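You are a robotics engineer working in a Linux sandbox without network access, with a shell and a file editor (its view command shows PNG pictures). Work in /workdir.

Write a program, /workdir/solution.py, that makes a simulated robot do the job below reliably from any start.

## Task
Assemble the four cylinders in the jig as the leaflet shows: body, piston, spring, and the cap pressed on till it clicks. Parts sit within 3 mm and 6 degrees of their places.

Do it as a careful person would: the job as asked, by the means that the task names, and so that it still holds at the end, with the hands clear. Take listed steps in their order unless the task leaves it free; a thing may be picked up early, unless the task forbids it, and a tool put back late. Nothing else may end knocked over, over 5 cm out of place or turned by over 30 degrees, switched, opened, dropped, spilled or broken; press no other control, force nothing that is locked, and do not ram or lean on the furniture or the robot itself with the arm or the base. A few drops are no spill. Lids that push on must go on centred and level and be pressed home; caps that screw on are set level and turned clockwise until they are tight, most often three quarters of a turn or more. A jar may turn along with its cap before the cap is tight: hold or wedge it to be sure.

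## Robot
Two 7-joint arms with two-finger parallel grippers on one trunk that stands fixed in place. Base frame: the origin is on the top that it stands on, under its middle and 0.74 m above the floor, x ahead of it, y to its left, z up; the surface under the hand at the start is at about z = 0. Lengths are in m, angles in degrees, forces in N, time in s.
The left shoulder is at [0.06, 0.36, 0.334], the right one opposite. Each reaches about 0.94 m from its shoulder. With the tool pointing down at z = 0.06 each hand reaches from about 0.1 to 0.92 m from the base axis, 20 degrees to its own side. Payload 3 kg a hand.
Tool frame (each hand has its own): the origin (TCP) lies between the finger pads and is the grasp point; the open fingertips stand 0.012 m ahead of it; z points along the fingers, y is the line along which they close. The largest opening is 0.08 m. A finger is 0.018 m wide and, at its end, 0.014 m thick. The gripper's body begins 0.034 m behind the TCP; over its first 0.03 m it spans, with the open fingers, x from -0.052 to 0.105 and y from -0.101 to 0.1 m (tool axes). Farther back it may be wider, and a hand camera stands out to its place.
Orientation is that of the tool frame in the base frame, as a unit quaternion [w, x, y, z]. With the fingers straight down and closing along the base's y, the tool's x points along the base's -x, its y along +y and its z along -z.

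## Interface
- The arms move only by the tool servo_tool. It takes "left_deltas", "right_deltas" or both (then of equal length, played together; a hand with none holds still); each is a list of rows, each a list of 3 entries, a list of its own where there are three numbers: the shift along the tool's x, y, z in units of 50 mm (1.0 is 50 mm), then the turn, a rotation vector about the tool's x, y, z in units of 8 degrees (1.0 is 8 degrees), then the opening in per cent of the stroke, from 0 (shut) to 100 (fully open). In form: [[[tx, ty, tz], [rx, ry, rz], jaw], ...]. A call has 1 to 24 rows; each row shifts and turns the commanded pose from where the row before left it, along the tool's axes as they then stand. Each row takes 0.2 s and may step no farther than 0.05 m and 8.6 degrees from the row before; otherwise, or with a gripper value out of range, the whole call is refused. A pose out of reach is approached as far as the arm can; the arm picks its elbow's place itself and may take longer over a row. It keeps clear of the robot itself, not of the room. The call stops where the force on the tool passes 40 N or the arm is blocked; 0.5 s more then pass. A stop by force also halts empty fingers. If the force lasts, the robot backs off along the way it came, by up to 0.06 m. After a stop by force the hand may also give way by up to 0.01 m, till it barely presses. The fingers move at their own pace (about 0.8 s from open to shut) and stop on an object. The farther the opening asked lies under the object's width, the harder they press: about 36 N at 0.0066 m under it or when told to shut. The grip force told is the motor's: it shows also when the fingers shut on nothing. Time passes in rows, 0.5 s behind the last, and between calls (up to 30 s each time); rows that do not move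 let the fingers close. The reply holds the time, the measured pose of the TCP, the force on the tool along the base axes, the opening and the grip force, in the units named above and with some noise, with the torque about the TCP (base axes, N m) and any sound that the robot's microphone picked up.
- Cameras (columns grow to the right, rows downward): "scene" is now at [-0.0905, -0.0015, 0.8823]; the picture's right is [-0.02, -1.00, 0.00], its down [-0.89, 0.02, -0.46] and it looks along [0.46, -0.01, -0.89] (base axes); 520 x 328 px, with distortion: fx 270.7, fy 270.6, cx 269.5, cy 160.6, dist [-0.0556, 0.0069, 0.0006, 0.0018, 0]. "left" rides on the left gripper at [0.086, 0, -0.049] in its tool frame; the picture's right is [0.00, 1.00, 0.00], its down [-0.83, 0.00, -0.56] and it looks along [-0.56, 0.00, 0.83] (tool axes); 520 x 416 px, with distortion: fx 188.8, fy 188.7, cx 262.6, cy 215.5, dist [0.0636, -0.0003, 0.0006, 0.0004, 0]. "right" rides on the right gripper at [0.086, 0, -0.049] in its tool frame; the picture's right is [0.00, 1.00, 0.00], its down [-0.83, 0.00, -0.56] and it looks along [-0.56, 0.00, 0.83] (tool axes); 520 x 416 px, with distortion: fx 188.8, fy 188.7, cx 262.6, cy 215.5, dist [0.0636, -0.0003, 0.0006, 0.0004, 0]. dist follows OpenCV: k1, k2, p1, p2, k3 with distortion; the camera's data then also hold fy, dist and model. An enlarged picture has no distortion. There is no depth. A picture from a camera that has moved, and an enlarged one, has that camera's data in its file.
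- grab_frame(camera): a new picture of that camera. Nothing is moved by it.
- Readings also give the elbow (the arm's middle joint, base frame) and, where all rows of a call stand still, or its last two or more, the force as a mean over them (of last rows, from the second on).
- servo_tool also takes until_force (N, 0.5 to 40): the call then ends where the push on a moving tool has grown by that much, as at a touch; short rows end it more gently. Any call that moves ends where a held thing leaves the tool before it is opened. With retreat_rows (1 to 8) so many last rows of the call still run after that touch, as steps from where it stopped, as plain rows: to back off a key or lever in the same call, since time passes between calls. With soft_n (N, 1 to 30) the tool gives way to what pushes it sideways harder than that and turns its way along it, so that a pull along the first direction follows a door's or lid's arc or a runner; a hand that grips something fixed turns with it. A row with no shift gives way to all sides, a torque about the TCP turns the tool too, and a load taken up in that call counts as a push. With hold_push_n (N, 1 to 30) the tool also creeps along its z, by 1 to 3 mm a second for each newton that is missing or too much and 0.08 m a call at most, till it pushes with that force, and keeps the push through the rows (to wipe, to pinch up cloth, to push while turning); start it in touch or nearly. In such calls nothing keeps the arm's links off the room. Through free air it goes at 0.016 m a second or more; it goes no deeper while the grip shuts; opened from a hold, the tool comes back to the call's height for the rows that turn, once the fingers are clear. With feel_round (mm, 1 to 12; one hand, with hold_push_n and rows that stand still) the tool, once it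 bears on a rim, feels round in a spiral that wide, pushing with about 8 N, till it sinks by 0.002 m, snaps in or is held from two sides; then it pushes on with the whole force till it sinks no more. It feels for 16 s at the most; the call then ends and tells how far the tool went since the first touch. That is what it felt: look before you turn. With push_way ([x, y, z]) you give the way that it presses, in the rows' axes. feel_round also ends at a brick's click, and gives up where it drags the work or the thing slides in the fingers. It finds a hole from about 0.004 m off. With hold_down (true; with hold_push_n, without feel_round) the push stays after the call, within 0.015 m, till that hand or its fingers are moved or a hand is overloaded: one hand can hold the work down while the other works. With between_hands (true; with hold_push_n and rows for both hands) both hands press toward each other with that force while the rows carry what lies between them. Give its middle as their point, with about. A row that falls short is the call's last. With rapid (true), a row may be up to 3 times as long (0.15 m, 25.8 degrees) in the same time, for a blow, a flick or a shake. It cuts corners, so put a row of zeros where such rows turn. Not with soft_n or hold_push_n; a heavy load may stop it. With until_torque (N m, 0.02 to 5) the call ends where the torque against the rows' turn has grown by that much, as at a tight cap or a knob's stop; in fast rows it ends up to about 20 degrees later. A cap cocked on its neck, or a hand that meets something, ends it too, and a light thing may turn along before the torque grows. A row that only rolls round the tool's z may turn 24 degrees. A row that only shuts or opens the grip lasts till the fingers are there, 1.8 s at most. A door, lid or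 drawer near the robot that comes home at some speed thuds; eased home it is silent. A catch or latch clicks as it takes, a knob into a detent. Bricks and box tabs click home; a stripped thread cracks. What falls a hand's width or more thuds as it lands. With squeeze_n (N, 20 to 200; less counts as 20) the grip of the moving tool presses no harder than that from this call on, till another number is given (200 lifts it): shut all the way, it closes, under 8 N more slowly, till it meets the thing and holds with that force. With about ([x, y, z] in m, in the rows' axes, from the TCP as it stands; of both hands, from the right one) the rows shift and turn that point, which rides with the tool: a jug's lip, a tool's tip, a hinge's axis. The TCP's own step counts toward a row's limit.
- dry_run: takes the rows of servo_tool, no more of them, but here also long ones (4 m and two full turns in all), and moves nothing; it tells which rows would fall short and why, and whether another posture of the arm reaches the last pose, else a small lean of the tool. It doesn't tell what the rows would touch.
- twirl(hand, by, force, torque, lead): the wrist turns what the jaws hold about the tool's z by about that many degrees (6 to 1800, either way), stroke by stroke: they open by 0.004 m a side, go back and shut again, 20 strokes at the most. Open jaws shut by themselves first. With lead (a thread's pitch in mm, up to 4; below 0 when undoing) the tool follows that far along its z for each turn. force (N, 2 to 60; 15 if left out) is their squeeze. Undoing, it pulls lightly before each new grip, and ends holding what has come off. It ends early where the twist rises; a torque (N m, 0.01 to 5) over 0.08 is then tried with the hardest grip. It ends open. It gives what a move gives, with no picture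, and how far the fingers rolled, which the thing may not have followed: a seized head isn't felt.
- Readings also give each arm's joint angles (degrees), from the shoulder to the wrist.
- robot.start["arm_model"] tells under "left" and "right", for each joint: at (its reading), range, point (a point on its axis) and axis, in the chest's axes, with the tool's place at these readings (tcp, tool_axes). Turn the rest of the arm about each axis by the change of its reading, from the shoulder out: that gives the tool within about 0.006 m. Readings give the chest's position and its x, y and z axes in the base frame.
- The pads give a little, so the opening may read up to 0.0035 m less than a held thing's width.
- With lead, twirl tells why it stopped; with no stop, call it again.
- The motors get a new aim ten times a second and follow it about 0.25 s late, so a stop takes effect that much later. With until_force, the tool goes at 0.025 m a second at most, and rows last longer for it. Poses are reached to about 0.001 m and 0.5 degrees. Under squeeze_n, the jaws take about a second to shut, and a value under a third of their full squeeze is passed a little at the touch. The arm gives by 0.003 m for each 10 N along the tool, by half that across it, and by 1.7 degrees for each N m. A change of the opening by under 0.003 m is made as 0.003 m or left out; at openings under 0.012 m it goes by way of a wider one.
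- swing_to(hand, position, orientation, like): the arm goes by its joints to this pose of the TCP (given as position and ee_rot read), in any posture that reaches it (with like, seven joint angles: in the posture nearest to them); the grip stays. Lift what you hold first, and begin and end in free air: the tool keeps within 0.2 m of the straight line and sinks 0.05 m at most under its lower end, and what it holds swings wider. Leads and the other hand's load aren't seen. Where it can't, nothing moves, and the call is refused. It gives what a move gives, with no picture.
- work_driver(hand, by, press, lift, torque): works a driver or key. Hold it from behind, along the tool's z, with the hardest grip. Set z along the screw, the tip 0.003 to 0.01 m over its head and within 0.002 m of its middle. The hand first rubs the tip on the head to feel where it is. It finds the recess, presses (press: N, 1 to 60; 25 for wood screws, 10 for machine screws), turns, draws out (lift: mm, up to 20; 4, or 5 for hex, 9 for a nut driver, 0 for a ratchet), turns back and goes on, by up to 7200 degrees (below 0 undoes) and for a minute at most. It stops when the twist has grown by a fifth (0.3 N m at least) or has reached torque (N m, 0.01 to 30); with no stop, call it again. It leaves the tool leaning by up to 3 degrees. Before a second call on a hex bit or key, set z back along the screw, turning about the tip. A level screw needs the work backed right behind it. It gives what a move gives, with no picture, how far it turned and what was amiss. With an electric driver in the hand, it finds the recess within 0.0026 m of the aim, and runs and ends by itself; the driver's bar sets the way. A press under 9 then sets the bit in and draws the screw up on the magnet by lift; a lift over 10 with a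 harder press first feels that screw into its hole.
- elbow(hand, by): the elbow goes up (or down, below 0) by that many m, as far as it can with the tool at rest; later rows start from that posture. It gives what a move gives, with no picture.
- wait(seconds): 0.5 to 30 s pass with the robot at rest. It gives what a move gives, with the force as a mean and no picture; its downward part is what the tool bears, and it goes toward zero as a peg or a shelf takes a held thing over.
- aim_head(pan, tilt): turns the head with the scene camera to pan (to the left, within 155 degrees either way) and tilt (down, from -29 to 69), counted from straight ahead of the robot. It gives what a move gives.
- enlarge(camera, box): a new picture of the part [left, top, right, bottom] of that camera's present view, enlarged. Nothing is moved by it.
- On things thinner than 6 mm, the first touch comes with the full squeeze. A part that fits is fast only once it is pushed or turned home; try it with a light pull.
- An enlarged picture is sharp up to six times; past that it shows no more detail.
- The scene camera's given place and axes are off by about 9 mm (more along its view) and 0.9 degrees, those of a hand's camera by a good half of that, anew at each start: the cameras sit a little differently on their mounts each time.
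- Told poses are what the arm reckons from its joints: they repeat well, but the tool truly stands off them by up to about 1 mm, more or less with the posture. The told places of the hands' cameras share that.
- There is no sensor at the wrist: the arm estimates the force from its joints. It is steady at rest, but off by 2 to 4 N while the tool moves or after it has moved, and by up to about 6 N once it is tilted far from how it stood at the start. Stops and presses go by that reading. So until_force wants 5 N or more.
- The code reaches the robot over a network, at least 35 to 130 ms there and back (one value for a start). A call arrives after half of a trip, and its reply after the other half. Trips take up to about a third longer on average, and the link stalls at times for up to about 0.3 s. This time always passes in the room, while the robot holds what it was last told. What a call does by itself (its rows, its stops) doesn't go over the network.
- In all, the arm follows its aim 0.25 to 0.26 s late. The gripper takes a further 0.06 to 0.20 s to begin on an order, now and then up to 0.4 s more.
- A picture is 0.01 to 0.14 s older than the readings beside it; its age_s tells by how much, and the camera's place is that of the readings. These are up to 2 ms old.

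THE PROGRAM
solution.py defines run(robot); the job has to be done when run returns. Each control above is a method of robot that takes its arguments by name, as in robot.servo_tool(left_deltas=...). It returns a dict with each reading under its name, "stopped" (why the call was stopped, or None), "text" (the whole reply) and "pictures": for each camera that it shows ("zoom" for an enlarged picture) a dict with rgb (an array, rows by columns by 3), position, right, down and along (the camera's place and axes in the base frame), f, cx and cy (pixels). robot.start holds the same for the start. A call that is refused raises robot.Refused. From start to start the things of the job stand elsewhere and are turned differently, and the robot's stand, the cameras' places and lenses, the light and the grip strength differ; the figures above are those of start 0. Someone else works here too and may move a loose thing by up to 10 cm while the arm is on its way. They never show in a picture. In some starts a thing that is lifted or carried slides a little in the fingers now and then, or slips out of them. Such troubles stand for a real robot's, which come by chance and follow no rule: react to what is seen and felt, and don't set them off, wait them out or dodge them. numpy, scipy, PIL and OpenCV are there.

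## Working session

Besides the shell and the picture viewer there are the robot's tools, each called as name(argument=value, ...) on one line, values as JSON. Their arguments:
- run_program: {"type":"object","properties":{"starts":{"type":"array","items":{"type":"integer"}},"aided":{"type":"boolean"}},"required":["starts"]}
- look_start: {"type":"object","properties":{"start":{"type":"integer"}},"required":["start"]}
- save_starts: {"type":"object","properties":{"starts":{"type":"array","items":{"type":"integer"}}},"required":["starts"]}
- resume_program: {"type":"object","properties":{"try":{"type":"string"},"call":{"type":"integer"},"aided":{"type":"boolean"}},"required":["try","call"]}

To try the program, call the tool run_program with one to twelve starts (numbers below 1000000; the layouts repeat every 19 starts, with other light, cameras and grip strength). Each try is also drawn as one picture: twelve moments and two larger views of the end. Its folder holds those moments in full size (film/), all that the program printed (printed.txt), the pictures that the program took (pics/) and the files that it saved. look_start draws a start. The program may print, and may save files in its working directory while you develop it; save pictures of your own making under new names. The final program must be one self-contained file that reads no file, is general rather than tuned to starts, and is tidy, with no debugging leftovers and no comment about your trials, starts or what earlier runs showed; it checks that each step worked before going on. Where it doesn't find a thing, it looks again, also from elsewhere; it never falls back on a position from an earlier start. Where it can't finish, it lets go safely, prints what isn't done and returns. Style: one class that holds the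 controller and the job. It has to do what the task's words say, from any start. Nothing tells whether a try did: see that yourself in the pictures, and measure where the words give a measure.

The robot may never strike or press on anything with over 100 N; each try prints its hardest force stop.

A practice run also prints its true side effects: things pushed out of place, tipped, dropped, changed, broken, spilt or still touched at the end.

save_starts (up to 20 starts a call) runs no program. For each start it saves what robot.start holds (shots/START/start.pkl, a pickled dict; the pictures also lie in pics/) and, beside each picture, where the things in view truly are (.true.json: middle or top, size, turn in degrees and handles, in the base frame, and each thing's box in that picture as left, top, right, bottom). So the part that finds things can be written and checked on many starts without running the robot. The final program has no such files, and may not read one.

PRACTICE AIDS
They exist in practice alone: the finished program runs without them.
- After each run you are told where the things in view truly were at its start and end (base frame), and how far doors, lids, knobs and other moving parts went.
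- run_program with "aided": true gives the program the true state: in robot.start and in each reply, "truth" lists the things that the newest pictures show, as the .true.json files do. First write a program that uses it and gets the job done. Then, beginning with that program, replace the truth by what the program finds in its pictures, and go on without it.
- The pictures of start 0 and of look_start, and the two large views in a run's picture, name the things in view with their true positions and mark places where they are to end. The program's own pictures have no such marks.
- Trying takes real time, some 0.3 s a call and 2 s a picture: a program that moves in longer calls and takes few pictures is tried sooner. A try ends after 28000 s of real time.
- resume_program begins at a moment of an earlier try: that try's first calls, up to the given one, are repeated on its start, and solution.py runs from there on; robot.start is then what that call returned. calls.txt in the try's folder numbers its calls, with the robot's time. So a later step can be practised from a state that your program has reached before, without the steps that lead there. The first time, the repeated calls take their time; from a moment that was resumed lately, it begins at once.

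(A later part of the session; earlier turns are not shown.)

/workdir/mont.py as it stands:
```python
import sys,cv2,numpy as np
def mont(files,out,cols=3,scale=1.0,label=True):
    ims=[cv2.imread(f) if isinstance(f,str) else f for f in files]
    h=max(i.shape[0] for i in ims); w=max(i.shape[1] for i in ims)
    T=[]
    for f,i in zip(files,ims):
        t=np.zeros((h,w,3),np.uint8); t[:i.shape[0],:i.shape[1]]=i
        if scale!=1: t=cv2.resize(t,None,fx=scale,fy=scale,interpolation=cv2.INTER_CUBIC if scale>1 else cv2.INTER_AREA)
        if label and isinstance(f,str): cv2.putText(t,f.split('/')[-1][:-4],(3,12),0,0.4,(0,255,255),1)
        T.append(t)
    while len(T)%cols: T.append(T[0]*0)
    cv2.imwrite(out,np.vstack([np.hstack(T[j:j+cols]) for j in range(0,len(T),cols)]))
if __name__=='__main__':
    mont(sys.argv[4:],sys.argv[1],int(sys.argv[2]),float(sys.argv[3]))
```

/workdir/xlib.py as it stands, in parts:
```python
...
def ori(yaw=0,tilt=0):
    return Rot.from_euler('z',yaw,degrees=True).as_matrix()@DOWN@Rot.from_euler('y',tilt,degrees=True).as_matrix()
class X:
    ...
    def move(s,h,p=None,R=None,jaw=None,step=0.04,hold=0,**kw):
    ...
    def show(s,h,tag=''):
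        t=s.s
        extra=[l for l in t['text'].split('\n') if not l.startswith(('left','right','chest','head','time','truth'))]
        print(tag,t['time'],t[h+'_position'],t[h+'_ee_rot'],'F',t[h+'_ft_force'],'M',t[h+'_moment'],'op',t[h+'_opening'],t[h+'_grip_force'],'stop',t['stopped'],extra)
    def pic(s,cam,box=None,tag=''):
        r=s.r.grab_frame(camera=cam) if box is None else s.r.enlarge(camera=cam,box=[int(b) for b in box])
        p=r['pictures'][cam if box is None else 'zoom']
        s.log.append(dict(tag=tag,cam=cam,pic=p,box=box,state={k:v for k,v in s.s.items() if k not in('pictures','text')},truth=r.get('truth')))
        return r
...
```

```bash
cd /workdir; sed -e 's/no clear posture reaches the last pose from here/NOPOST/; s/it does with the tool turned by/turn/; s/degrees about the base axes//; s/the arm would meet//; s/ degrees//g; s/short by//' runs/007_start0/printed.txt | cut -c1-200
```

```text
R 35 0.15 0.016 0 0 row 2 (row 2: joint 4 at its end ;  0.111 m and 0.0; NOPOST)
R 35 0.15 0.016 180 0 row 2 (row 2: joint 4 at its end ;  0.111 m and 0.0; NOPOST; turn [-15.0, 3.0, 0.0] )
R 35 0.15 0.016 180 15 row 2 (row 2:  the robot's body;  0.069 m and 0.0; NOPOST; turn [-17.0, 25.0, 0.0] )
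R 35 0.15 0.016 0 -30 row 2 (row 2: joint 4, 5 at its end ;  0.108 m and 0.0; NOPOST)
R 35 0.15 0.016 90 0 row 2 (row 2: joint 4 at its end ;  0.111 m and 0.0; NOPOST)
R 35 0.15 0.016 135 0 row 2 (row 2: joint 4 at its end ;  0.111 m and 0.0; NOPOST; turn [-17.0, 25.0, 0.0] )
R 35 0.15 0.016 -135 0 row 2 (row 2: joint 4 at its end ;  0.111 m and 0.0; NOPOST; turn [-30.0, 5.0, 0.0] )
R 35 0.15 0.016 0 -45 row 2 (row 2: joint 4 at its end ;  0.173 m and 0.0; NOPOST)
R 35 0.15 0.06 0 0 row 2 (row 2: joint 4 at its end ;  0.124 m and 0.0; NOPOST)
R 35 0.15 0.06 180 0 row 2 (row 2: joint 4, 7 at its end ;  0.122 m and 0.0; NOPOST; turn [-15.0, 3.0, 0.0] )
R 35 0.15 0.06 180 15 row 2 (row 2: joint 4, 5 at its end ;  0.039 m and 0.0; NOPOST; turn [-17.0, 25.0, 0.0] )
R 35 0.15 0.06 0 -30 row 2 (row 2:  the robot's body;  0.113 m and 0.0; NOPOST)
R 35 0.15 0.06 90 0 row 2 (row 2: joint 4 at its end ;  0.124 m and 0.0; NOPOST)
R 35 0.15 0.06 135 0 row 2 (row 2: joint 4 at its end ;  0.124 m and 0.0; NOPOST; turn [-17.0, 25.0, 0.0] )
R 35 0.15 0.06 -135 0 row 2 (row 2: joint 4 at its end ;  0.124 m and 0.0; NOPOST; turn [-30.0, 5.0, 0.0] )
R 35 0.15 0.06 0 -45 row 2 (row 2: joint 4 at its end ;  0.165 m and 0.0; NOPOST)
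R 35 0.18 0.016 0 0 row 2 (row 2:  the robot's body;  0.046 m and 0.0; NOPOST; turn [-30.0, 5.0, 0.0] )
R 35 0.18 0.016 180 0 every row is in reach
R 35 0.18 0.016 180 15 row 2 (row 2:  the robot's body;  0.038 m and 0.0; NOPOST; turn [12.0, 8.0, 4.0] )
R 35 0.18 0.016 0 -30 row 2 (row 2: joint 5 at its end ;  0.104 m and 0.0; NOPOST)
R 35 0.18 0.016 90 0 row 2 (row 2:  the robot's body;  0.038 m and 0.0; NOPOST; turn [-17.0, 25.0, 0.0] )
R 35 0.18 0.016 135 0 row 2 (row 2: joint 4, 7 at its end ;  0.023 m and 0.0; another posture of the arm reaches the last pose)
R 35 0.18 0.016 -135 0 every row is in reach
R 35 0.18 0.016 0 -45 row 2 (row 2:  the robot's body;  0.16 m and 0.0; NOPOST)
R 35 0.18 0.06 0 0 row 2 (row 2: joint 4 at its end ;  0.088 m and 0.0; NOPOST; turn [-17.0, 25.0, 0.0] )
R 35 0.18 0.06 180 0 row 2 (row 2: joint 4, 7 at its end ;  0.088 m and 0.0; another posture of the arm reaches the last pose)
R 35 0.18 0.06 180 15 row 2 (row 2:  the robot's body;  0.051 m and 0.0; NOPOST; turn [-14.0, 3.0, -3.0] )
R 35 0.18 0.06 0 -30 row 2 (row 2: joint 4, 5 at its end ;  0.075 m and 0.0; NOPOST)
R 35 0.18 0.06 90 0 row 2 (row 2: joint 4 at its end ;  0.088 m and 0.0; NOPOST; turn [-17.0, 25.0, 0.0] )
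R 35 0.18 0.06 135 0 row 2 (row 2: joint 4 at its end ;  0.088 m and 0.0; another posture of the arm reaches the last pose)
R 35 0.18 0.06 -135 0 row 2 (row 2: joint 4 at its end ;  0.088 m and 0.0; another posture of the arm reaches the last pose)
R 35 0.18 0.06 0 -45 row 2 (row 2: joint 4 at its end ;  0.138 m and 0.0; NOPOST)
R 35 0.22 0.016 0 0 every row is in reach
R 35 0.22 0.016 180 0 every row is in reach
R 35 0.22 0.016 180 15 every row is in reach
R 35 0.22 0.016 0 -30 row 2 (row 2:  the robot's body;  0.089 m and 0.0; NOPOST; turn [-17.0, 25.0, 0.0] )
R 35 0.22 0.016 90 0 every row is in reach
R 35 0.22 0.016 135 0 every row is in reach
R 35 0.22 0.016 -135 0 every row is in reach
R 35 0.22 0.016 0 -45 row 2 (row 2: joint 4, 5 at its end ;  0.099 m and 0.0; NOPOST)
R 35 0.22 0.06 0 0 row 2 (row 2: joint 4 at its end ;  0.035 m and 0.0; another posture of the arm reaches the last pose)
R 35 0.22 0.06 180 0 row 2 (row 2: joint 7 at its end ;  0.066 m and 0.0; another posture of the arm reaches the last pose)
R 35 0.22 0.06 180 15 row 2 (row 2:  the robot's body;  0.034 m and 0.0; NOPOST; turn [-14.0, 3.0, -3.0] )
R 35 0.22 0.06 0 -30 row 2 (row 2:  the robot's body;  0.049 m and 0.0; NOPOST; turn [-17.0, 25.0, 0.0] )
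R 35 0.22 0.06 90 0 row 2 (row 2: joint 4 at its end ;  0.035 m and 0.0; another posture of the arm reaches the last pose)
R 35 0.22 0.06 135 0 row 2 (row 2: joint 4 at its end ;  0.035 m and 0.0; another posture of the arm reaches the last pose)
R 35 0.22 0.06 -135 0 row 2 (row 2: joint 4 at its end ;  0.035 m and 0.0; another posture of the arm reaches the last pose)
R 35 0.22 0.06 0 -45 row 2 (row 2:  the robot's body;  0.1 m and 0.0; NOPOST)
L 35 0.15 0.016 0 0 row 2 (row 2:  the robot's body;  0.074 m and 0.0; NOPOST)
L 35 0.15 0.016 180 0 row 2 (row 2:  the robot's body;  0.008 m and 0.0; NOPOST; turn [-15.0, 3.0, 0.0] )
L 35 0.15 0.016 180 15 row 2 (row 2:  the robot's body;  0.035 m and 0.0; NOPOST; turn [-17.0, 25.0, 0.0] )
L 35 0.15 0.016 0 -30 row 2 (row 2:  the robot's body;  0.097 m and 0.0; NOPOST)
L 35 0.15 0.016 90 0 row 1, 2 (row 1:  the robot's body;  0.0 m and 36.0; NOPOST)
L 35 0.15 0.016 -135 0 row 2 (row 2:  the robot's body;  0.025 m and 0.0; NOPOST; turn [-30.0, 5.0, 0.0] )
L 35 0.15 0.016 0 -45 row 2 (row 2:  the robot's body;  0.168 m and 0.0; NOPOST)
L 35 0.18 0.016 0 0 row 2 (row 2:  the robot's body;  0.042 m and 0.0; NOPOST; turn [-30.0, 5.0, 0.0] )
L 35 0.18 0.016 180 0 every row is in reach
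L 35 0.18 0.016 180 15 row 2 (row 2:  the robot's body;  0.006 m and 0.0; NOPOST; turn [12.0, 8.0, 4.0] )
L 35 0.18 0.016 0 -30 row 2 (row 2:  the robot's body;  0.067 m and 0.0; NOPOST)
L 35 0.18 0.016 90 0 row 1, 2 (row 1:  the robot's body;  0.0 m and 36.0; NOPOST; turn [-17.0, 25.0, 0.0] )
L 35 0.18 0.016 -135 0 every row is in reach
L 35 0.18 0.016 0 -45 row 2 (row 2:  the robot's body;  0.145 m and 0.0; NOPOST)
L 35 0.21 0.016 0 0 row 2 (row 2:  the robot's body;  0.004 m and 0.0; NOPOST; turn [-15.0, 3.0, 0.0] )
L 35 0.21 0.016 180 0 every row is in reach
L 35 0.21 0.016 180 15 every row is in reach
L 35 0.21 0.016 0 -30 row 2 (row 2:  the robot's body;  0.032 m and 0.0; NOPOST)
L 35 0.21 0.016 90 0 row 1, 2 (row 1:  the robot's body;  0.0 m and 36.0; another posture of the arm reaches the last pose)
L 35 0.21 0.016 -135 0 every row is in reach
L 35 0.21 0.016 0 -45 row 2 (row 2:  the robot's body;  0.123 m and 0.0; NOPOST)
L -18 0.168 0.016 0 0 row 2 (row 2:  the robot's body;  0.09 m and 0.0; NOPOST)
L -18 0.168 0.016 180 0 row 1, 2 (row 1:  the robot's body;  0.0 m and 73.0; NOPOST; turn [-29.0, 9.0, 0.0] )
L -18 0.168 0.016 180 15 row 1, 2 (row 1:  the robot's body;  0.0 m and 67.0; NOPOST; turn [-13.0, 27.0, -6.0] )
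L -18 0.168 0.016 0 -30 row 2 (row 2:  the robot's body;  0.107 m and 0.0; NOPOST)
L -18 0.168 0.016 90 0 row 2 (row 2:  the other arm;  0.166 m and 0.0; NOPOST)
L -18 0.168 0.016 -135 0 row 2 (row 2:  the other arm;  0.018 m and 0.0; NOPOST; turn [-29.0, 9.0, 0.0] )
L -18 0.168 0.016 0 -45 row 2 (row 2:  the robot's body;  0.128 m and 0.0; NOPOST)
L -18 0.21 0.016 0 0 row 2 (row 2: the arm is stretched;  0.014 m and 0.0; NOPOST; turn [-29.0, 9.0, 0.0] )
L -18 0.21 0.016 180 0 row 1, 2 (row 1:  the robot's body;  0.0 m and 73.0; NOPOST; turn [-27.0, -14.0, 0.0] )
L -18 0.21 0.016 180 15 row 1, 2 (row 1:  the robot's body;  0.0 m and 67.0; NOPOST; turn [-28.0, 9.0, -8.0] )
L -18 0.21 0.016 0 -30 row 2 (row 2:  the robot's body;  0.076 m and 0.0; NOPOST)
L -18 0.21 0.016 90 0 row 2 (row 2:  the other arm;  0.148 m and 0.0; NOPOST)
L -18 0.21 0.016 -135 0 row 2 (row 2: the arm is stretched;  0.014 m and 0.0; NOPOST; turn [-27.0, -14.0, 0.0] )
L -18 0.21 0.016 0 -45 row 2 (row 2:  the robot's body;  0.107 m and 0.0; NOPOST)
```

```bash
cd /workdir; cat > cam.py <<'EOF'
import numpy as np, cv2
from scipy.spatial.transform import Rotation as Rot
class View:
    def __init__(s,pic,fix=np.zeros(6)):
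        s.rgb=pic['rgb']; s.f=np.array([pic['f'],pic.get('fy',pic['f'])]); s.c=np.array([pic['cx'],pic['cy']])
        s.dist=np.array(pic.get('dist',np.zeros(5)),float)
        A=np.array([pic['right'],pic['down'],pic['along']],float).T
        u,_,vt=np.linalg.svd(A); s.R0=u@vt; s.p0=np.array(pic['position'],float); s.set(fix)
    def set(s,fix):
        s.R=s.R0@Rot.from_rotvec(fix[3:]).as_matrix(); s.p=s.p0+s.R0@fix[:3]; return s
    def project(s,P):
        q=(np.asarray(P)-s.p)@s.R; z=np.maximum(q[...,2],1e-3); x=q[...,0]/z; y=q[...,1]/z
        k1,k2,p1,p2,k3=s.dist; r2=np.minimum(x*x+y*y,6); g=1+r2*(k1+r2*(k2+r2*k3))
        return np.stack([x*g+2*p1*x*y+p2*(r2+2*x*x),y*g+p1*(r2+2*y*y)+2*p2*x*y],-1)*s.f+s.c
    def top(s,x0,x1,y0,y1,z,res):
        X,Y=np.meshgrid(np.arange(x1,x0,-res),np.arange(y1,y0,-res),indexing='ij')
        uv=s.project(np.stack([X,Y,np.full_like(X,z)],-1)).astype(np.float32)
        return cv2.remap(s.rgb,uv[...,0],uv[...,1],cv2.INTER_CUBIC)
EOF
python3 -c "
import pickle,cv2,numpy as np
from cam import *
from mont import mont
L=pickle.load(open('runs/005_start0/log.pkl','rb'))
V=[View(l['pic']) for l in L if l['tag']=='cal']
mont([V[i].top(0.24,0.36,-0.18,0.16,0.012,0.0005)[:,:,::-1] for i in (0,1,3,4,6,9,10,13)],'v/a.png',2)
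"
```

```text
(no output)
```

View /workdir/v/a.png

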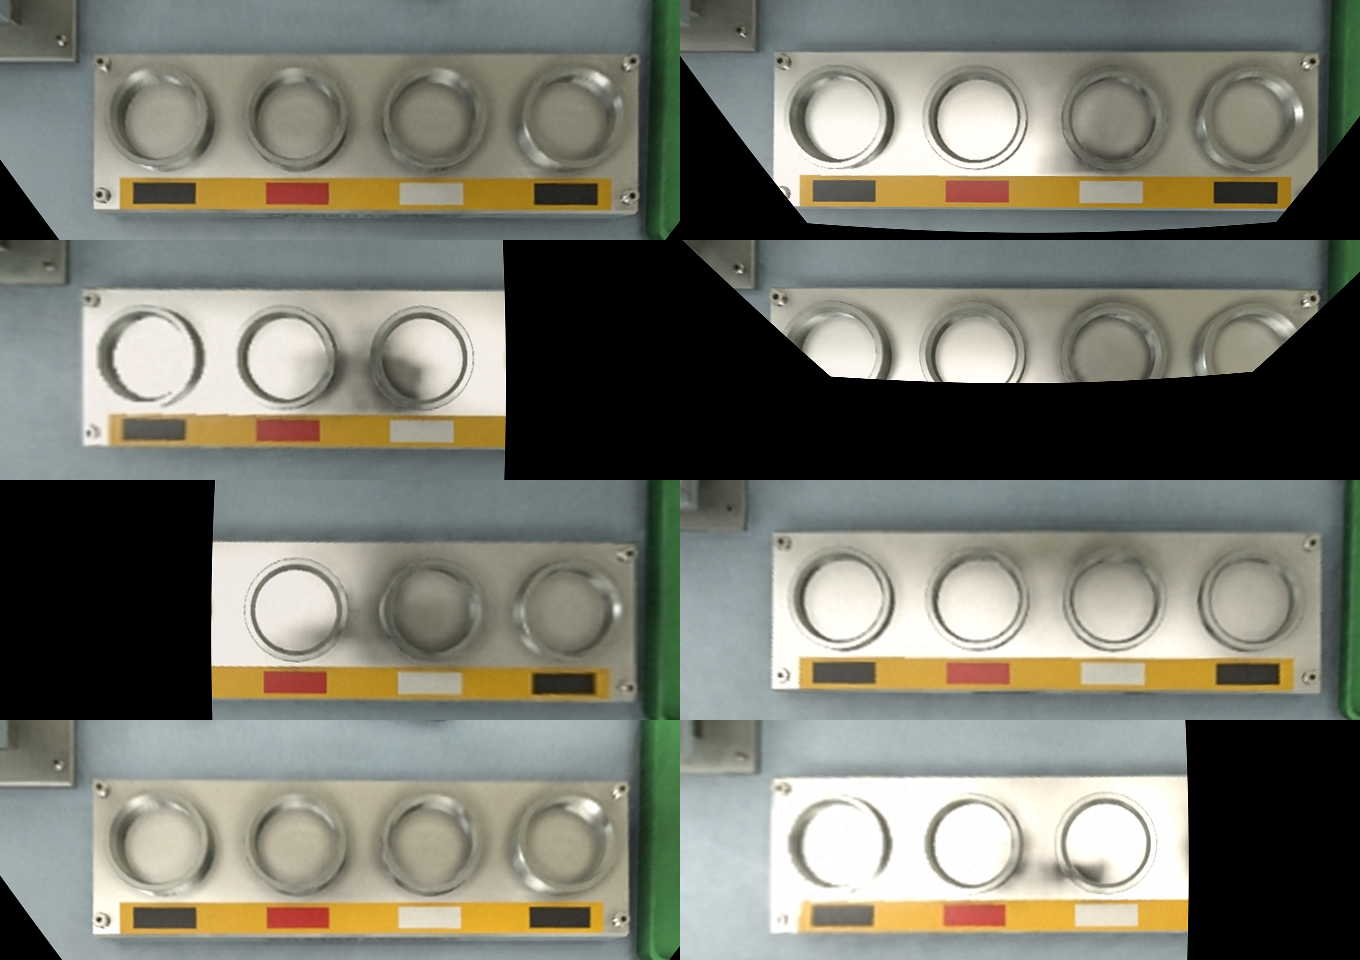

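```bash
cd /workdir; cat > ba.py <<'EOF'
import pickle,cv2,numpy as np
from cam import *
from scipy.optimize import least_squares
np.set_printoptions(precision=3,suppress=True,linewidth=200)
def sample(img,uv):
    return cv2.remap(img,uv[...,0].astype(np.float32),uv[...,1].astype(np.float32),cv2.INTER_CUBIC,borderMode=cv2.BORDER_REPLICATE)
def seek(v,P,T,reach):
    uv=v.project(P); t=v.project(P+1e-4*T)-uv; t/=np.linalg.norm(t,axis=1)[:,None]; n=np.c_[-t[:,1],t[:,0]]
    s=np.arange(-reach-1.5,reach+1.51,0.25)
    img=cv2.GaussianBlur(v.rgb.astype(np.float32),(0,0),0.7)
    pr=sample(img,uv[:,None]+s[None,:,None]*n[:,None])
    g=np.linalg.norm(pr[:,4:]-pr[:,:-4],axis=2); s=s[2:-2]
    k=np.argmax(g*np.exp(-0.5*(s/reach)**2),1); 
    i=np.arange(len(P)); 
    for _ in range(3):
        k=np.clip(k,1,len(s)-2); k=k+(g[i,k+1]>g[i,k])-1*((g[i,k-1]>g[i,k])&(g[i,k+1]<=g[i,k]))
    ok=(k>0)&(k<len(s)-1); k=np.clip(k,1,len(s)-2)
    a,b,c=g[i,k-1],g[i,k],g[i,k+1]
    d=s[k]+0.25*np.clip(0.5*(a-c)/np.minimum(a-2*b+c,-1e-6),-1,1)
    h,w=v.rgb.shape[:2]
    ok&=(uv[:,0]>4)&(uv[:,0]<w-5)&(uv[:,1]>4)&(uv[:,1]<h-5)&(b>8)
    return uv+d[:,None]*n,n,ok
def strip(g):
    pitch,ll,lw,sl,sw,off=g; P=[];T=[]
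    def rect(cu,cv,a,b,n,m):
        for sg in(-1,1):
            for t in np.linspace(-.8,.8,n): P.append([cv+sg*b/2,cu+t*a/2,0]);T.append([0,1,0])
            for t in np.linspace(-.6,.6,m): P.append([cv+t*b/2,cu+sg*a/2,0]);T.append([1,0,0])
    for k in range(4): rect((k-1.5)*pitch,0,ll,lw,10,6)
    rect(0,off,sl,sw,30,5)
    return np.array(P),np.array(T,float)
def place(P,T,j):
    R=Rot.from_euler('z',j[3]).as_matrix(); return P@R.T+j[:3],T@R.T
def coarse(v,j):
    top=v.top(j[0]-0.03,j[0]+0.03,j[1],j[1]+0.07,j[2],0.0005).astype(float)
    m=(top[...,0]>1.8*top[...,1])&(top[...,0]>60)
    if m.sum()<900: return None
    r,c=np.nonzero(m); return np.array([j[0]+0.03-r.mean()*0.0005-j[0],j[1]+0.07-c.mean()*0.0005-j[1]-0.034,0,0])
def solve(V,j0,g0,freez=True,freeg=True,verbose=True):
    offs=[coarse(v,j0) for v in V]; V=[v for v,o in zip(V,offs) if o is not None]; offs=[o for o in offs if o is not None]
    M=[]
    for v,o in zip(V,offs):
        j=j0+o
        for reach in (3,2):
            m=seek(v,*place(*strip(g0),j),reach)
            f=lambda d:(((v.project(place(*strip(g0),j+d)[0])-m[0])*m[1]).sum(1))[m[2]]
            j=j+least_squares(f,np.zeros(4),loss='cauchy',f_scale=0.5,x_scale=0.001).x
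        M.append(m)
    x=np.r_[np.zeros(6),j0,g0]
    def res(x,split=False):
        P,T=place(*strip(x[10:]),x[6:10])
        r=[(((v.set(x[:6]).project(P)-m[0])*m[1]).sum(1))[m[2]] for v,m in zip(V,M)]
        return r if split else np.r_[np.concatenate(r),(x[8]-j0[2])*(0 if freez else 1e5),(x[10:]-g0)*(0 if freeg else 1e5)]
    for it in range(3):
        x=least_squares(res,x,loss='soft_l1' if it==0 else 'cauchy',f_scale=0.3,x_scale=0.001).x
        res(x); M=[seek(v,*place(*strip(x[10:]),x[6:10]),1.5) for v in V]
    if verbose: print(len(V),'fix',x[:3]*1e3,np.degrees(x[3:6]),'jig',x[6:9]*1e3,np.degrees(x[9]).round(2),'geo',x[10:]*1e3,'med',np.array([np.median(abs(r)) for r in res(x,True)]))
    return x
G0=np.array([0.068,0.032,0.011,0.248,0.0155,0])
if __name__=='__main__':
    L=pickle.load(open('runs/005_start0/log.pkl','rb'))
    V=[View(l['pic']) for l in L if l['tag']=='cal']
    j0=np.array([0.263,-0.022,0.012,0])
    solve(V[:10],j0,G0); solve(V[:6],j0,G0);solve(V[6:10],j0,G0); solve(V[10:],j0,G0); solve(V[10:14],j0,G0)
EOF
python3 ba.py
```

```text
8 fix [ 1.599 -0.655 -5.119] [-0.241  0.451  0.052] jig [261.31  -19.243  13.146] -0.03 geo [ 68.275  32.271  11.056 250.59   16.081  -0.065] med [0.107 0.139 0.237 0.16  0.164 0.154 0.086 0.153]
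5 fix [  1.643  18.907 -33.226] [-0.141  0.335  0.172] jig [261.476 -19.211  47.429] -0.19 geo [ 68.219  32.244  11.062 250.431  16.012  -0.051] med [0.089 0.107 0.154 0.125 0.162]
3 fix [ 1.447  0.359 -4.312] [ 0.035  0.529 -0.097] jig [261.35  -19.332  13.942] 0.11 geo [ 67.822  31.89   10.928 249.057  16.201  -0.13 ] med [0.083 0.07  0.1  ]
6 fix [ 3.026  0.585 -6.471] [-0.411 -0.585 -0.246] jig [260.687 -20.645  12.767] 0.13 geo [ 68.339  32.231  11.01  250.795  15.992  -0.087] med [0.144 0.126 0.171 0.196 0.132 0.14 ]
4 fix [  3.394  12.273 -23.697] [-0.461 -0.814  0.011] jig [260.789 -20.351  33.674] -0.21 geo [ 68.281  32.238  11.011 250.47   15.976  -0.072] med [0.119 0.114 0.168 0.193]
```

```bash
cd /workdir; cat > seat.py <<'EOF'
from ba import *
L=pickle.load(open('runs/005_start0/log.pkl','rb'))
V=[View(l['pic']) for l in L if l['tag']=='cal']
j0=np.array([0.263,-0.022,0.012,0]); G=np.array([0.068,0.032,0.011,0.250,0.016,0])
x=solve(V[:10],j0,G,False,False); xl=solve(V[10:],j0,G,False,False)
S=[View(l['pic'],x[:6]) for l in L if l['tag']=='seat']
ims=[]
for k,v in enumerate(S):
    im=cv2.resize(v.rgb[:,:,::-1],None,fx=1.5,fy=1.5,interpolation=cv2.INTER_CUBIC)
    a=np.linspace(0,2*np.pi,40)
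    for r,z,col in ((0.0255,0.020,(0,0,255)),(0.0255,0.012,(0,255,0)),(0.0208,0.012,(255,0,0)),(0.0228,0.020,(255,0,255))):
        P=np.c_[x[6]+0.0365+r*np.cos(a),x[7]+(k-1.5)*0.068+r*np.sin(a),z+0*a]
        for u in v.project(P): cv2.circle(im,tuple(np.round((u+.5)*1.5-.5).astype(int)),1,col,-1)
    ims.append(im)
from mont import mont
mont(ims,'v/a.png',2)
EOF
python3 seat.py
cat xlib.py > solution.py; cat >> solution.py <<'EOF'
def run(robot):
    x=X(robot)
    x.move('right',[0.5,-0.36,0.35])
    x.move('left',[0.4,0.3,0.25]); x.move('left',[0.3,0.05,0.1]); x.show('left')
    for d in ([0.3,0,0],[0,0.3,0],[0,0,0.3],[-0.3,0,0]):
        for i in range(8):
            x.s=robot.servo_tool(left_deltas=[[[v/50 for v in d],[0,0,0],100]]); print(d,x.s['left_position'],x.s['left_ee_rot'],x.s['left_ft_force'])
    x.move('left',[0.3,0.05,0.12]); x.show('left')
    for z in np.arange(0.11,0.03,-0.01):
        x.move('left',[0.3,0.05,z],ori(0),step=0.004); print(x.s['left_position'],x.s['left_ee_rot'],x.s['left_ft_force'])
    x.move('left',[0.3,0.05,0.1]); x.move('left',[0.19,-0.02,0.1]);x.move('left',[0.19,-0.02,0.03])
    for jaw,step in ((100,0.002),(0,0.002),(30,0.001),(30,0.004)):
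        x.move('left',[0.19,-0.02,0.025],ori(0),jaw=jaw,hold=4)
        x.move('left',[0.19,-0.02,0.005],ori(0),step=step,until_force=6); x.show('left','touch')
        x.s=robot.wait(seconds=0.5); x.show('left','wait')
    x.move('left',[0.19,-0.02,0.08])
    for tilt in (-15,-25,30,45,55):
        x.move('left',[0.19,-0.02,0.08],ori(-30,tilt),hold=2)
        x.move('left',[0.19,-0.02,0.04],ori(-30,tilt),hold=2,until_force=8)
        x.move('left',[0.19,-0.02,0.005],ori(-30,tilt),step=0.002,until_force=6); x.show('left','tilt %d'%tilt); print(x.s['left_joint angles'])
        x.pic('right')
        x.move('left',[0.19,-0.02,0.08])
EOF
```

```text
8 fix [ 1.525 -1.448 -4.135] [-0.288  0.474  0.059] jig [261.301 -19.192  12.   ] -0.02 geo [ 68.233  32.002  11.001 250.     16.001  -0.047] med [0.108 0.154 0.275 0.185 0.158 0.22  0.264 0.134]
6 fix [ 3.104 -0.265 -5.861] [-0.559 -0.614 -0.239] jig [260.689 -20.589  12.   ] 0.1 geo [ 68.264  32.001  11.    250.     16.     -0.084] med [0.148 0.142 0.175 0.196 0.128 0.139]
```

run_program(starts=[0], aided=true)

```text
start 0: the program ran to its end; ended at 107 s after 85 calls; force stops 1, the hardest at 40 N; side effects: none; picture: runs/008_start0/film.png
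truly, at the start (base frame, m): black cylinder body middle [0.368, 0.18, 0.041], turned -90.0 degrees; small silver piston middle [0.397, -0.223, 0.024], turned -91.0 degrees; return spring middle [0.39, 0.07, 0.007], turned 67.0 degrees; red cylinder body middle [0.431, 0.343, 0.017], turned -89.0 degrees; large black piston middle [0.277, -0.22, 0.024], turned -91.0 degrees; return spring middle [0.521, -0.101, 0.007], turned -16.0 degrees; silver cylinder body middle [0.287, 0.341, 0.017], turned -89.0 degrees; large black piston middle [0.457, -0.225, 0.024], turned -91.0 degrees; return spring middle [0.389, 0.241, 0.007], turned -171.0 degrees; black cylinder body middle [0.359, 0.342, 0.017], turned -89.0 degrees; small silver piston middle [0.337, -0.222, 0.024], turned -91.0 degrees; return spring middle [0.512, 0.03, 0.007], turned 144.0 degrees; blue end cap middle [0.219, -0.415, 0.01], turned -87.0 degrees; blue end cap middle [0.287, -0.412, 0.01], turned -87.0 degrees; blue end cap middle [0.355, -0.408, 0.01], turned -87.0 degrees; blue end cap middle [0.423, -0.405, 0.01], turned -87.0 degrees
truly, at the end (base frame, m): black cylinder body middle [0.368, 0.18, 0.041], turned -90.0 degrees; small silver piston middle [0.397, -0.223, 0.024], turned -91.0 degrees; return spring middle [0.39, 0.07, 0.007], turned 67.0 degrees; red cylinder body middle [0.431, 0.343, 0.017], turned -89.0 degrees; large black piston middle [0.277, -0.22, 0.024], turned -91.0 degrees; return spring middle [0.521, -0.101, 0.007], turned -16.0 degrees; silver cylinder body middle [0.287, 0.341, 0.017], turned -89.0 degrees; large black piston middle [0.457, -0.225, 0.024], turned -91.0 degrees; return spring middle [0.389, 0.241, 0.007], turned -171.0 degrees; black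 cylinder body middle [0.359, 0.342, 0.017], turned -89.0 degrees; small silver piston middle [0.337, -0.222, 0.024], turned -91.0 degrees; return spring middle [0.512, 0.03, 0.007], turned 144.0 degrees; blue end cap middle [0.219, -0.415, 0.01], turned -87.0 degrees; blue end cap middle [0.287, -0.412, 0.01], turned -87.0 degrees; blue end cap middle [0.355, -0.408, 0.01], turned -87.0 degrees; blue end cap middle [0.423, -0.405, 0.01], turned -87.0 degrees
was asked; the commanded pose now lies on the row's line, as far along as the tool got ['stops so far: 1, the hardest at 40 N', "stopped in row 15 (left hand): the force on the tool changed by as much as was asked; the commanded pose now lies on the row's line, as far along as the tool got"]
[110.8, 32.7, -44.4, 150.0, -63.0, -13.3, 107.2]
tilt -25 81.5 [0.1898, -0.0202, 0.0151] [0.208, 0.254, 0.943, -0.056] F [-0.7, 0.7, 1.2] M [0.06, 0.1, 0.04] op 0.024 0.1 stop stopped in row 15 (left hand): the force on the tool changed by as much as was asked; the commanded pose now lies on the row's line, as far along as the tool got ['stops so far: 1, the hardest at 40 N', "stopped in row 15 (left hand): the force on the tool changed by as much as was asked; the commanded pose now lies on the row's line, as far along as the tool got"]
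[131.5, 43.9, -54.0, 156.7, -33.2, -23.5, 93.1]
tilt 30 91.2 [0.1903, -0.0206, 0.0154] [-0.253, 0.249, 0.932, 0.068] F [-0.6, 1.2, 2.4] M [0.03, -0.25, 0.05] op 0.024 0.2 stop stopped in row 15 (left hand): the force on the tool changed by as much as was asked; the commanded pose now lies on the row's line, as far along as the tool got ['stops so far: 1, the hardest at 40 N', "stopped in row 15 (left hand): the force on the tool changed by as much as was asked; the commanded pose now lies on the row's line, as far along as the tool got"]
[65.7, 27.1, 0.2, 135.1, 24.3, 45.8, 14.7]
tilt 45 99.3 [0.1892, -0.0196, 0.0191] [-0.37, 0.236, 0.893, 0.097] F [-0.7, 2.5, 2.0] M [-0.17, -0.12, -0.03] op 0.024 0.0 stop stopped in row 13 (left hand): the force on the tool changed by as much as was asked; the commanded pose now lies on the row's line, as far along as the tool got ['stops so far: 1, the hardest at 40 N', "stopped in row 13 (left hand): the force on the tool changed by as much as was asked; the commanded pose now lies on the row's line, as far along as the tool got"]
[62.5, 33.0, -0.2, 125.6, 25.3, 63.8, 12.5]
tilt 55 106.0 [0.19, -0.0199, 0.0309] [-0.446, 0.229, 0.856, 0.122] F [-1.0, 1.8, 1.5] M [0.0, -0.15, 0.07] op 0.024 0.0 stop stopped in row 6 (left hand): the force on the tool changed by as much as was asked; the commanded pose now lies on the row's line, as far along as the tool got ['stops so far: 1, the hardest at 40 N', "stopped in row 6 (left hand): the force on the tool changed by as much as was asked; the commanded pose now lies on the row's line, as far along as the tool got"]
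[59.2, 37.1, 1.0, 118.7, 24.4, 76.5, 12.8]
```

View /workdir/v/a.png

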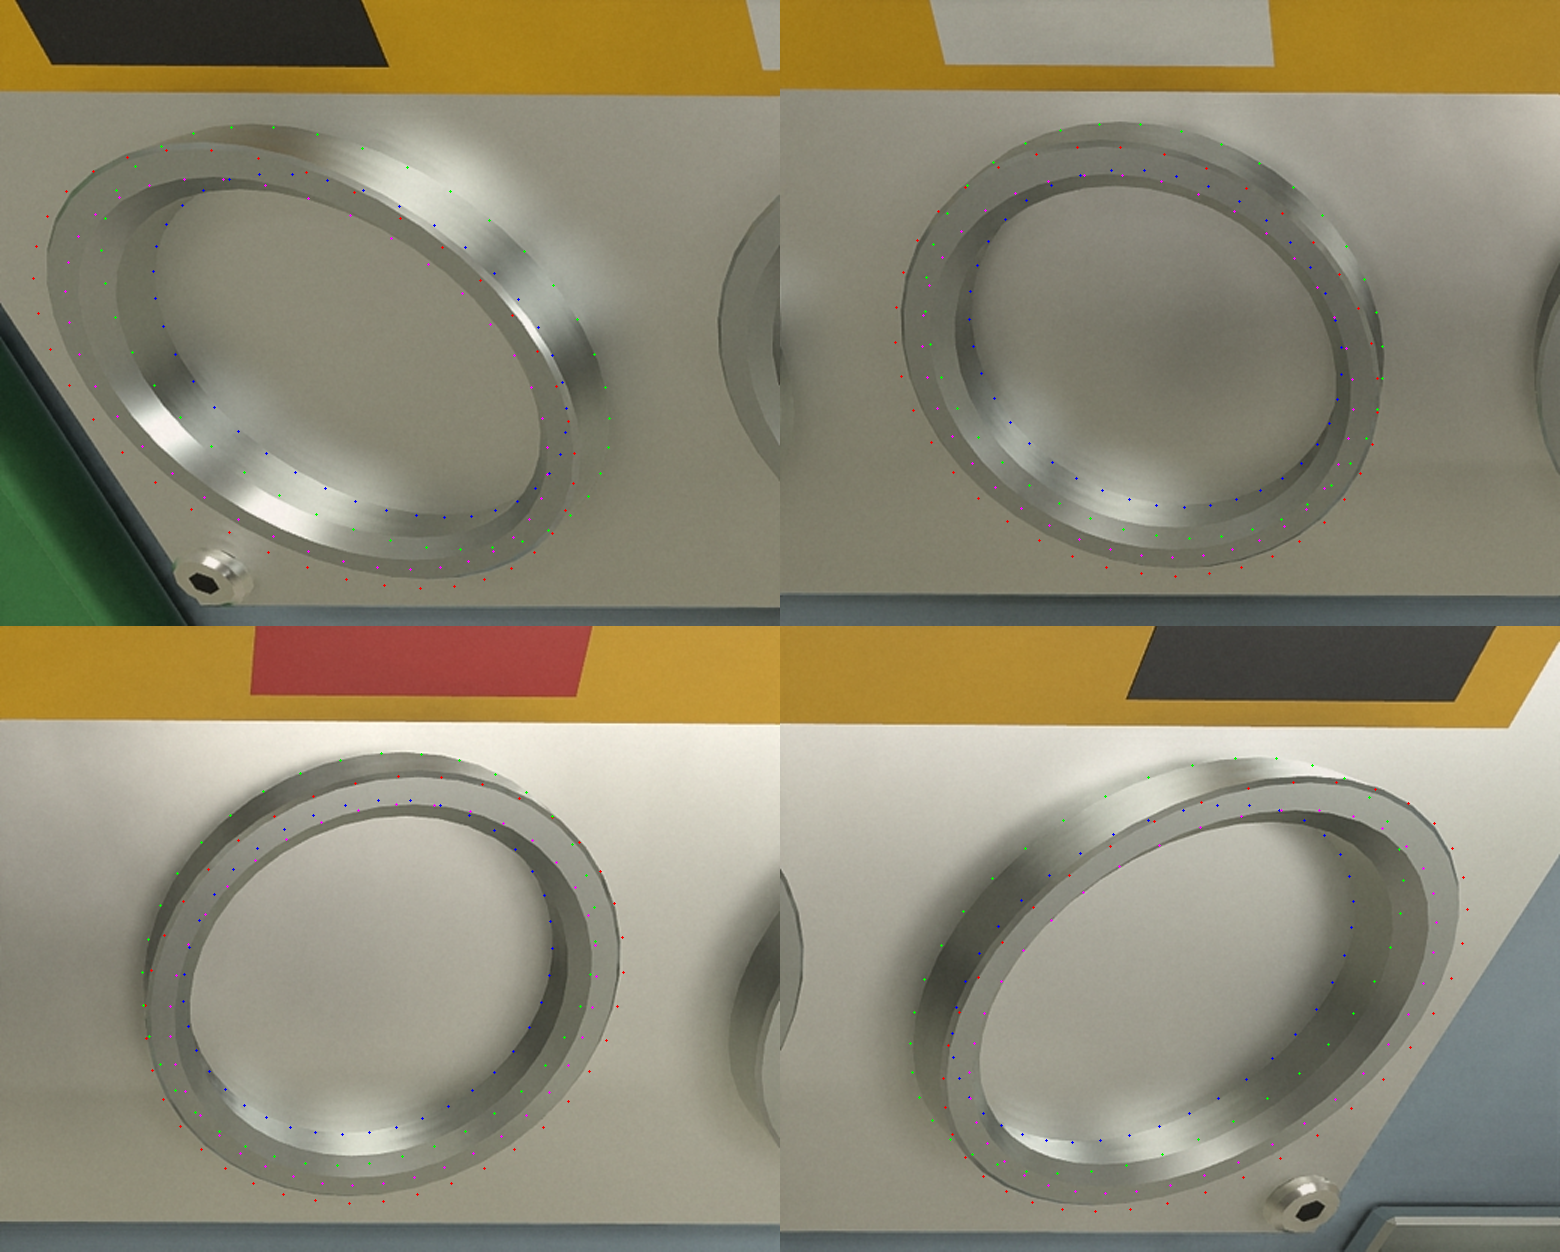

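```bash
cd /workdir; sed -e "s/the commanded pose.*//" runs/008_start0/printed.txt | cut -c1-260 | head -56;  f=($(ls runs/008_start0/pics/*.png | tail -n +4)); python3 mont.py v/a.png 3 1 ${f[@]} runs/008_start0/film/0[7-9]*
```

```text
 5.7 [0.2992, 0.0493, 0.1008] [0.001, -0.001, 1.0, 0.002] F [0.1, -0.1, 0.0] M [0.1, 0.16, -0.01] op 0.08 0.1 stop None []
[0.3, 0, 0] [0.2995, 0.0497, 0.1005] [0.0, 0.0, 1.0, 0.0] [-0.2, 0.1, 0.1]
[0.3, 0, 0] [0.2996, 0.0496, 0.1005] [0.0, 0.0, 1.0, 0.0] [-0.2, 0.1, 0.2]
[0.3, 0, 0] [0.2996, 0.0496, 0.1005] [0.0, 0.0, 1.0, 0.0] [-0.2, 0.1, 0.1]
[0.3, 0, 0] [0.2988, 0.0498, 0.1009] [0.0, 0.0, 1.0, 0.0] [-0.2, 0.2, 1.4]
[0.3, 0, 0] [0.2989, 0.0497, 0.101] [0.0, 0.0, 1.0, 0.0] [-0.2, 0.2, 1.3]
[0.3, 0, 0] [0.2976, 0.05, 0.1007] [0.0, 0.0, 1.0, 0.0] [0.4, 0.9, 0.4]
[0.3, 0, 0] [0.2977, 0.0499, 0.1008] [0.0, 0.0, 1.0, 0.0] [0.6, 0.8, 0.4]
[0.3, 0, 0] [0.2977, 0.0499, 0.1008] [0.0, 0.0, 1.0, 0.0] [0.7, 0.8, 0.5]
[0, 0.3, 0] [0.2977, 0.0499, 0.1008] [0.0, 0.0, 1.0, 0.0] [0.7, 0.8, 0.4]
[0, 0.3, 0] [0.2977, 0.0499, 0.1008] [0.0, 0.0, 1.0, 0.0] [0.7, 0.9, 0.5]
[0, 0.3, 0] [0.2978, 0.051, 0.1007] [0.0, 0.0, 1.0, 0.0] [-0.1, 0.7, 0.0]
[0, 0.3, 0] [0.2979, 0.0509, 0.1008] [0.0, 0.0, 1.0, 0.0] [-0.1, 0.6, 0.0]
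[0, 0.3, 0] [0.2978, 0.0509, 0.1008] [0.0, 0.0, 1.0, 0.0] [-0.1, 0.7, 0.0]
[0, 0.3, 0] [0.2978, 0.0519, 0.1007] [0.0, 0.0, 1.0, 0.0] [0.2, -0.3, 0.3]
[0, 0.3, 0] [0.2978, 0.0518, 0.1007] [0.0, 0.0, 1.0, 0.0] [0.2, -0.3, 0.3]
[0, 0.3, 0] [0.2978, 0.0518, 0.1007] [0.0, 0.0, 1.0, 0.0] [0.2, -0.4, 0.3]
[0, 0, 0.3] [0.2978, 0.0518, 0.1007] [0.0, 0.0, 1.0, 0.0] [0.1, -0.3, 0.3]
[0, 0, 0.3] [0.2978, 0.0518, 0.1007] [0.0, 0.0, 1.0, 0.0] [0.1, -0.3, 0.3]
[0, 0, 0.3] [0.2979, 0.0519, 0.0998] [0.0, 0.0, 1.0, 0.0] [-0.2, -0.4, 0.5]
[0, 0, 0.3] [0.2979, 0.0519, 0.0998] [0.0, 0.0, 1.0, 0.0] [-0.2, -0.4, 0.5]
[0, 0, 0.3] [0.2979, 0.0519, 0.0998] [0.0, 0.0, 1.0, 0.0] [-0.2, -0.5, 0.5]
[0, 0, 0.3] [0.2979, 0.0519, 0.0998] [0.0, 0.0, 1.0, 0.0] [-0.2, -0.4, 0.5]
[0, 0, 0.3] [0.2979, 0.0517, 0.0987] [0.0, 0.0, 1.0, 0.0] [0.5, 0.0, 0.5]
[0, 0, 0.3] [0.2979, 0.0517, 0.0987] [0.0, 0.0, 1.0, 0.0] [0.5, 0.0, 0.5]
[-0.3, 0, 0] [0.2979, 0.0517, 0.0987] [0.0, 0.0, 1.0, 0.0] [0.4, -0.1, 0.5]
[-0.3, 0, 0] [0.2979, 0.0517, 0.0987] [0.0, 0.0, 1.0, 0.0] [0.5, 0.0, 0.5]
[-0.3, 0, 0] [0.2988, 0.0519, 0.0987] [0.0, 0.0, 1.0, 0.0] [-0.3, -1.0, 0.8]
[-0.3, 0, 0] [0.2987, 0.0519, 0.0987] [0.0, 0.0, 1.0, 0.0] [-0.2, -1.1, 0.8]
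[-0.3, 0, 0] [0.2987, 0.0519, 0.0987] [0.0, 0.0, 1.0, 0.0] [-0.2, -1.0, 0.8]
[-0.3, 0, 0] [0.2997, 0.0519, 0.0989] [0.0, 0.0, 1.0, 0.0] [-0.4, -0.2, 0.8]
[-0.3, 0, 0] [0.2996, 0.0519, 0.0989] [0.0, 0.0, 1.0, 0.0] [-0.4, -0.2, 0.8]
[-0.3, 0, 0] [0.2996, 0.0519, 0.0989] [0.0, 0.0, 1.0, 0.0] [-0.4, -0.2, 0.8]
 30.8 [0.3003, 0.0508, 0.1194] [0.0, 0.001, 1.0, -0.001] F [-0.3, -0.3, 0.4] M [0.07, 0.01, -0.07] op 0.08 0.2 stop None []
[0.3007, 0.0494, 0.1104] [0.0, 0.0, 1.0, 0.0] [-0.2, 0.2, 0.6]
[0.2996, 0.0499, 0.1002] [0.0, 0.0, 1.0, 0.0] [0.4, 0.7, 0.4]
[0.2999, 0.0498, 0.0897] [0.0, 0.0, 1.0, 0.0] [-0.4, 0.5, 1.5]
[0.3, 0.0505, 0.0803] [0.0, 0.0, 1.0, 0.0] [0.6, -0.7, 1.2]
[0.2997, 0.05, 0.07] [0.0, 0.0, 1.0, 0.0] [-0.6, -0.1, 0.6]
[0.3001, 0.05, 0.0602] [0.0, 0.0, 1.0, 0.0] [0.0, 0.2, 0.1]
[0.2999, 0.0499, 0.05] [0.0, 0.0, 1.0, 0.0] [-0.6, -0.7, 0.8]
[0.2999, 0.0498, 0.0397] [0.0, 0.0, 1.0, -0.001] [0.1, 1.4, 1.2]
touch 47.2 [0.1902, -0.0201, 0.0125] [0.0, 0.0, 1.0, 0.0] F [-1.6, 0.3, 0.8] M [0.1, -0.24, -0.01] op 0.08 0.0 stop stopped in row 8 (left hand): the force on the tool passed its limit at 40 N (the readings are from after the stop); 
wait 48.2 [0.1903, -0.0201, 0.0126] [0.0, 0.0, 1.0, 0.0] F [-1.6, 0.3, 0.8] M [0.1, -0.24, -0.02] op 0.08 0.1 stop None ['stops so far: 1, the hardest at 40 N']
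touch 52.2 [0.19, -0.0197, 0.0125] [0.001, 0.0, 1.0, -0.001] F [-2.0, 1.0, 2.5] M [0.02, -0.22, 0.12] op 0.0 19.2 stop stopped in row 9 (left hand): the force on the tool changed by as much as was asked; 
wait 53.2 [0.19, -0.0197, 0.0125] [0.001, 0.0, 1.0, -0.001] F [-2.0, 0.6, 1.8] M [0.0, -0.22, 0.1] op 0.0 18.4 stop None ['stops so far: 1, the hardest at 40 N']
touch 58.4 [0.1904, -0.0201, 0.0127] [-0.002, 0.0, 1.0, 0.002] F [-0.2, 0.4, 1.1] M [0.03, -0.16, 0.03] op 0.024 0.0 stop stopped in row 15 (left hand): the force on the tool changed by as much as was asked; 
wait 59.5 [0.1904, -0.0201, 0.0127] [-0.002, 0.0, 1.0, 0.002] F [-0.1, 0.4, 0.7] M [0.03, -0.16, 0.02] op 0.024 0.0 stop None ['stops so far: 1, the hardest at 40 N']
touch 62.6 [0.1905, -0.0202, 0.0128] [-0.002, 0.0, 1.0, 0.002] F [0.0, -0.8, 0.5] M [0.19, -0.1, -0.01] op 0.024 0.1 stop stopped in row 5 (left hand): the force on the tool changed by as much as was asked; 
wait 63.6 [0.1904, -0.0202, 0.0128] [-0.002, 0.0, 1.0, 0.002] F [0.1, -0.9, 0.2] M [0.2, -0.11, 0.0] op 0.024 0.1 stop None ['stops so far: 1, the hardest at 40 N']
tilt -15 72.6 [0.1904, -0.0201, 0.0144] [0.127, 0.257, 0.958, -0.034] F [0.2, -1.0, 1.7] M [0.16, 0.14, 0.15] op 0.024 0.0 stop stopped in row 15 (left hand): the force on the tool changed by as much as was asked; 
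[110.8, 32.7, -44.4, 150.0, -63.0, -13.3, 107.2]
tilt -25 81.5 [0.1898, -0.0202, 0.0151] [0.208, 0.254, 0.943, -0.056] F [-0.7, 0.7, 1.2] M [0.06, 0.1, 0.04] op 0.024 0.1 stop stopped in row 15 (left hand): the force on the tool changed by as much as was asked; 
[131.5, 43.9, -54.0, 156.7, -33.2, -23.5, 93.1]
tilt 30 91.2 [0.1903, -0.0206, 0.0154] [-0.253, 0.249, 0.932, 0.068] F [-0.6, 1.2, 2.4] M [0.03, -0.25, 0.05] op 0.024 0.2 stop stopped in row 15 (left hand): the force on the tool changed by as much as was asked; 
[65.7, 27.1, 0.2, 135.1, 24.3, 45.8, 14.7]
```

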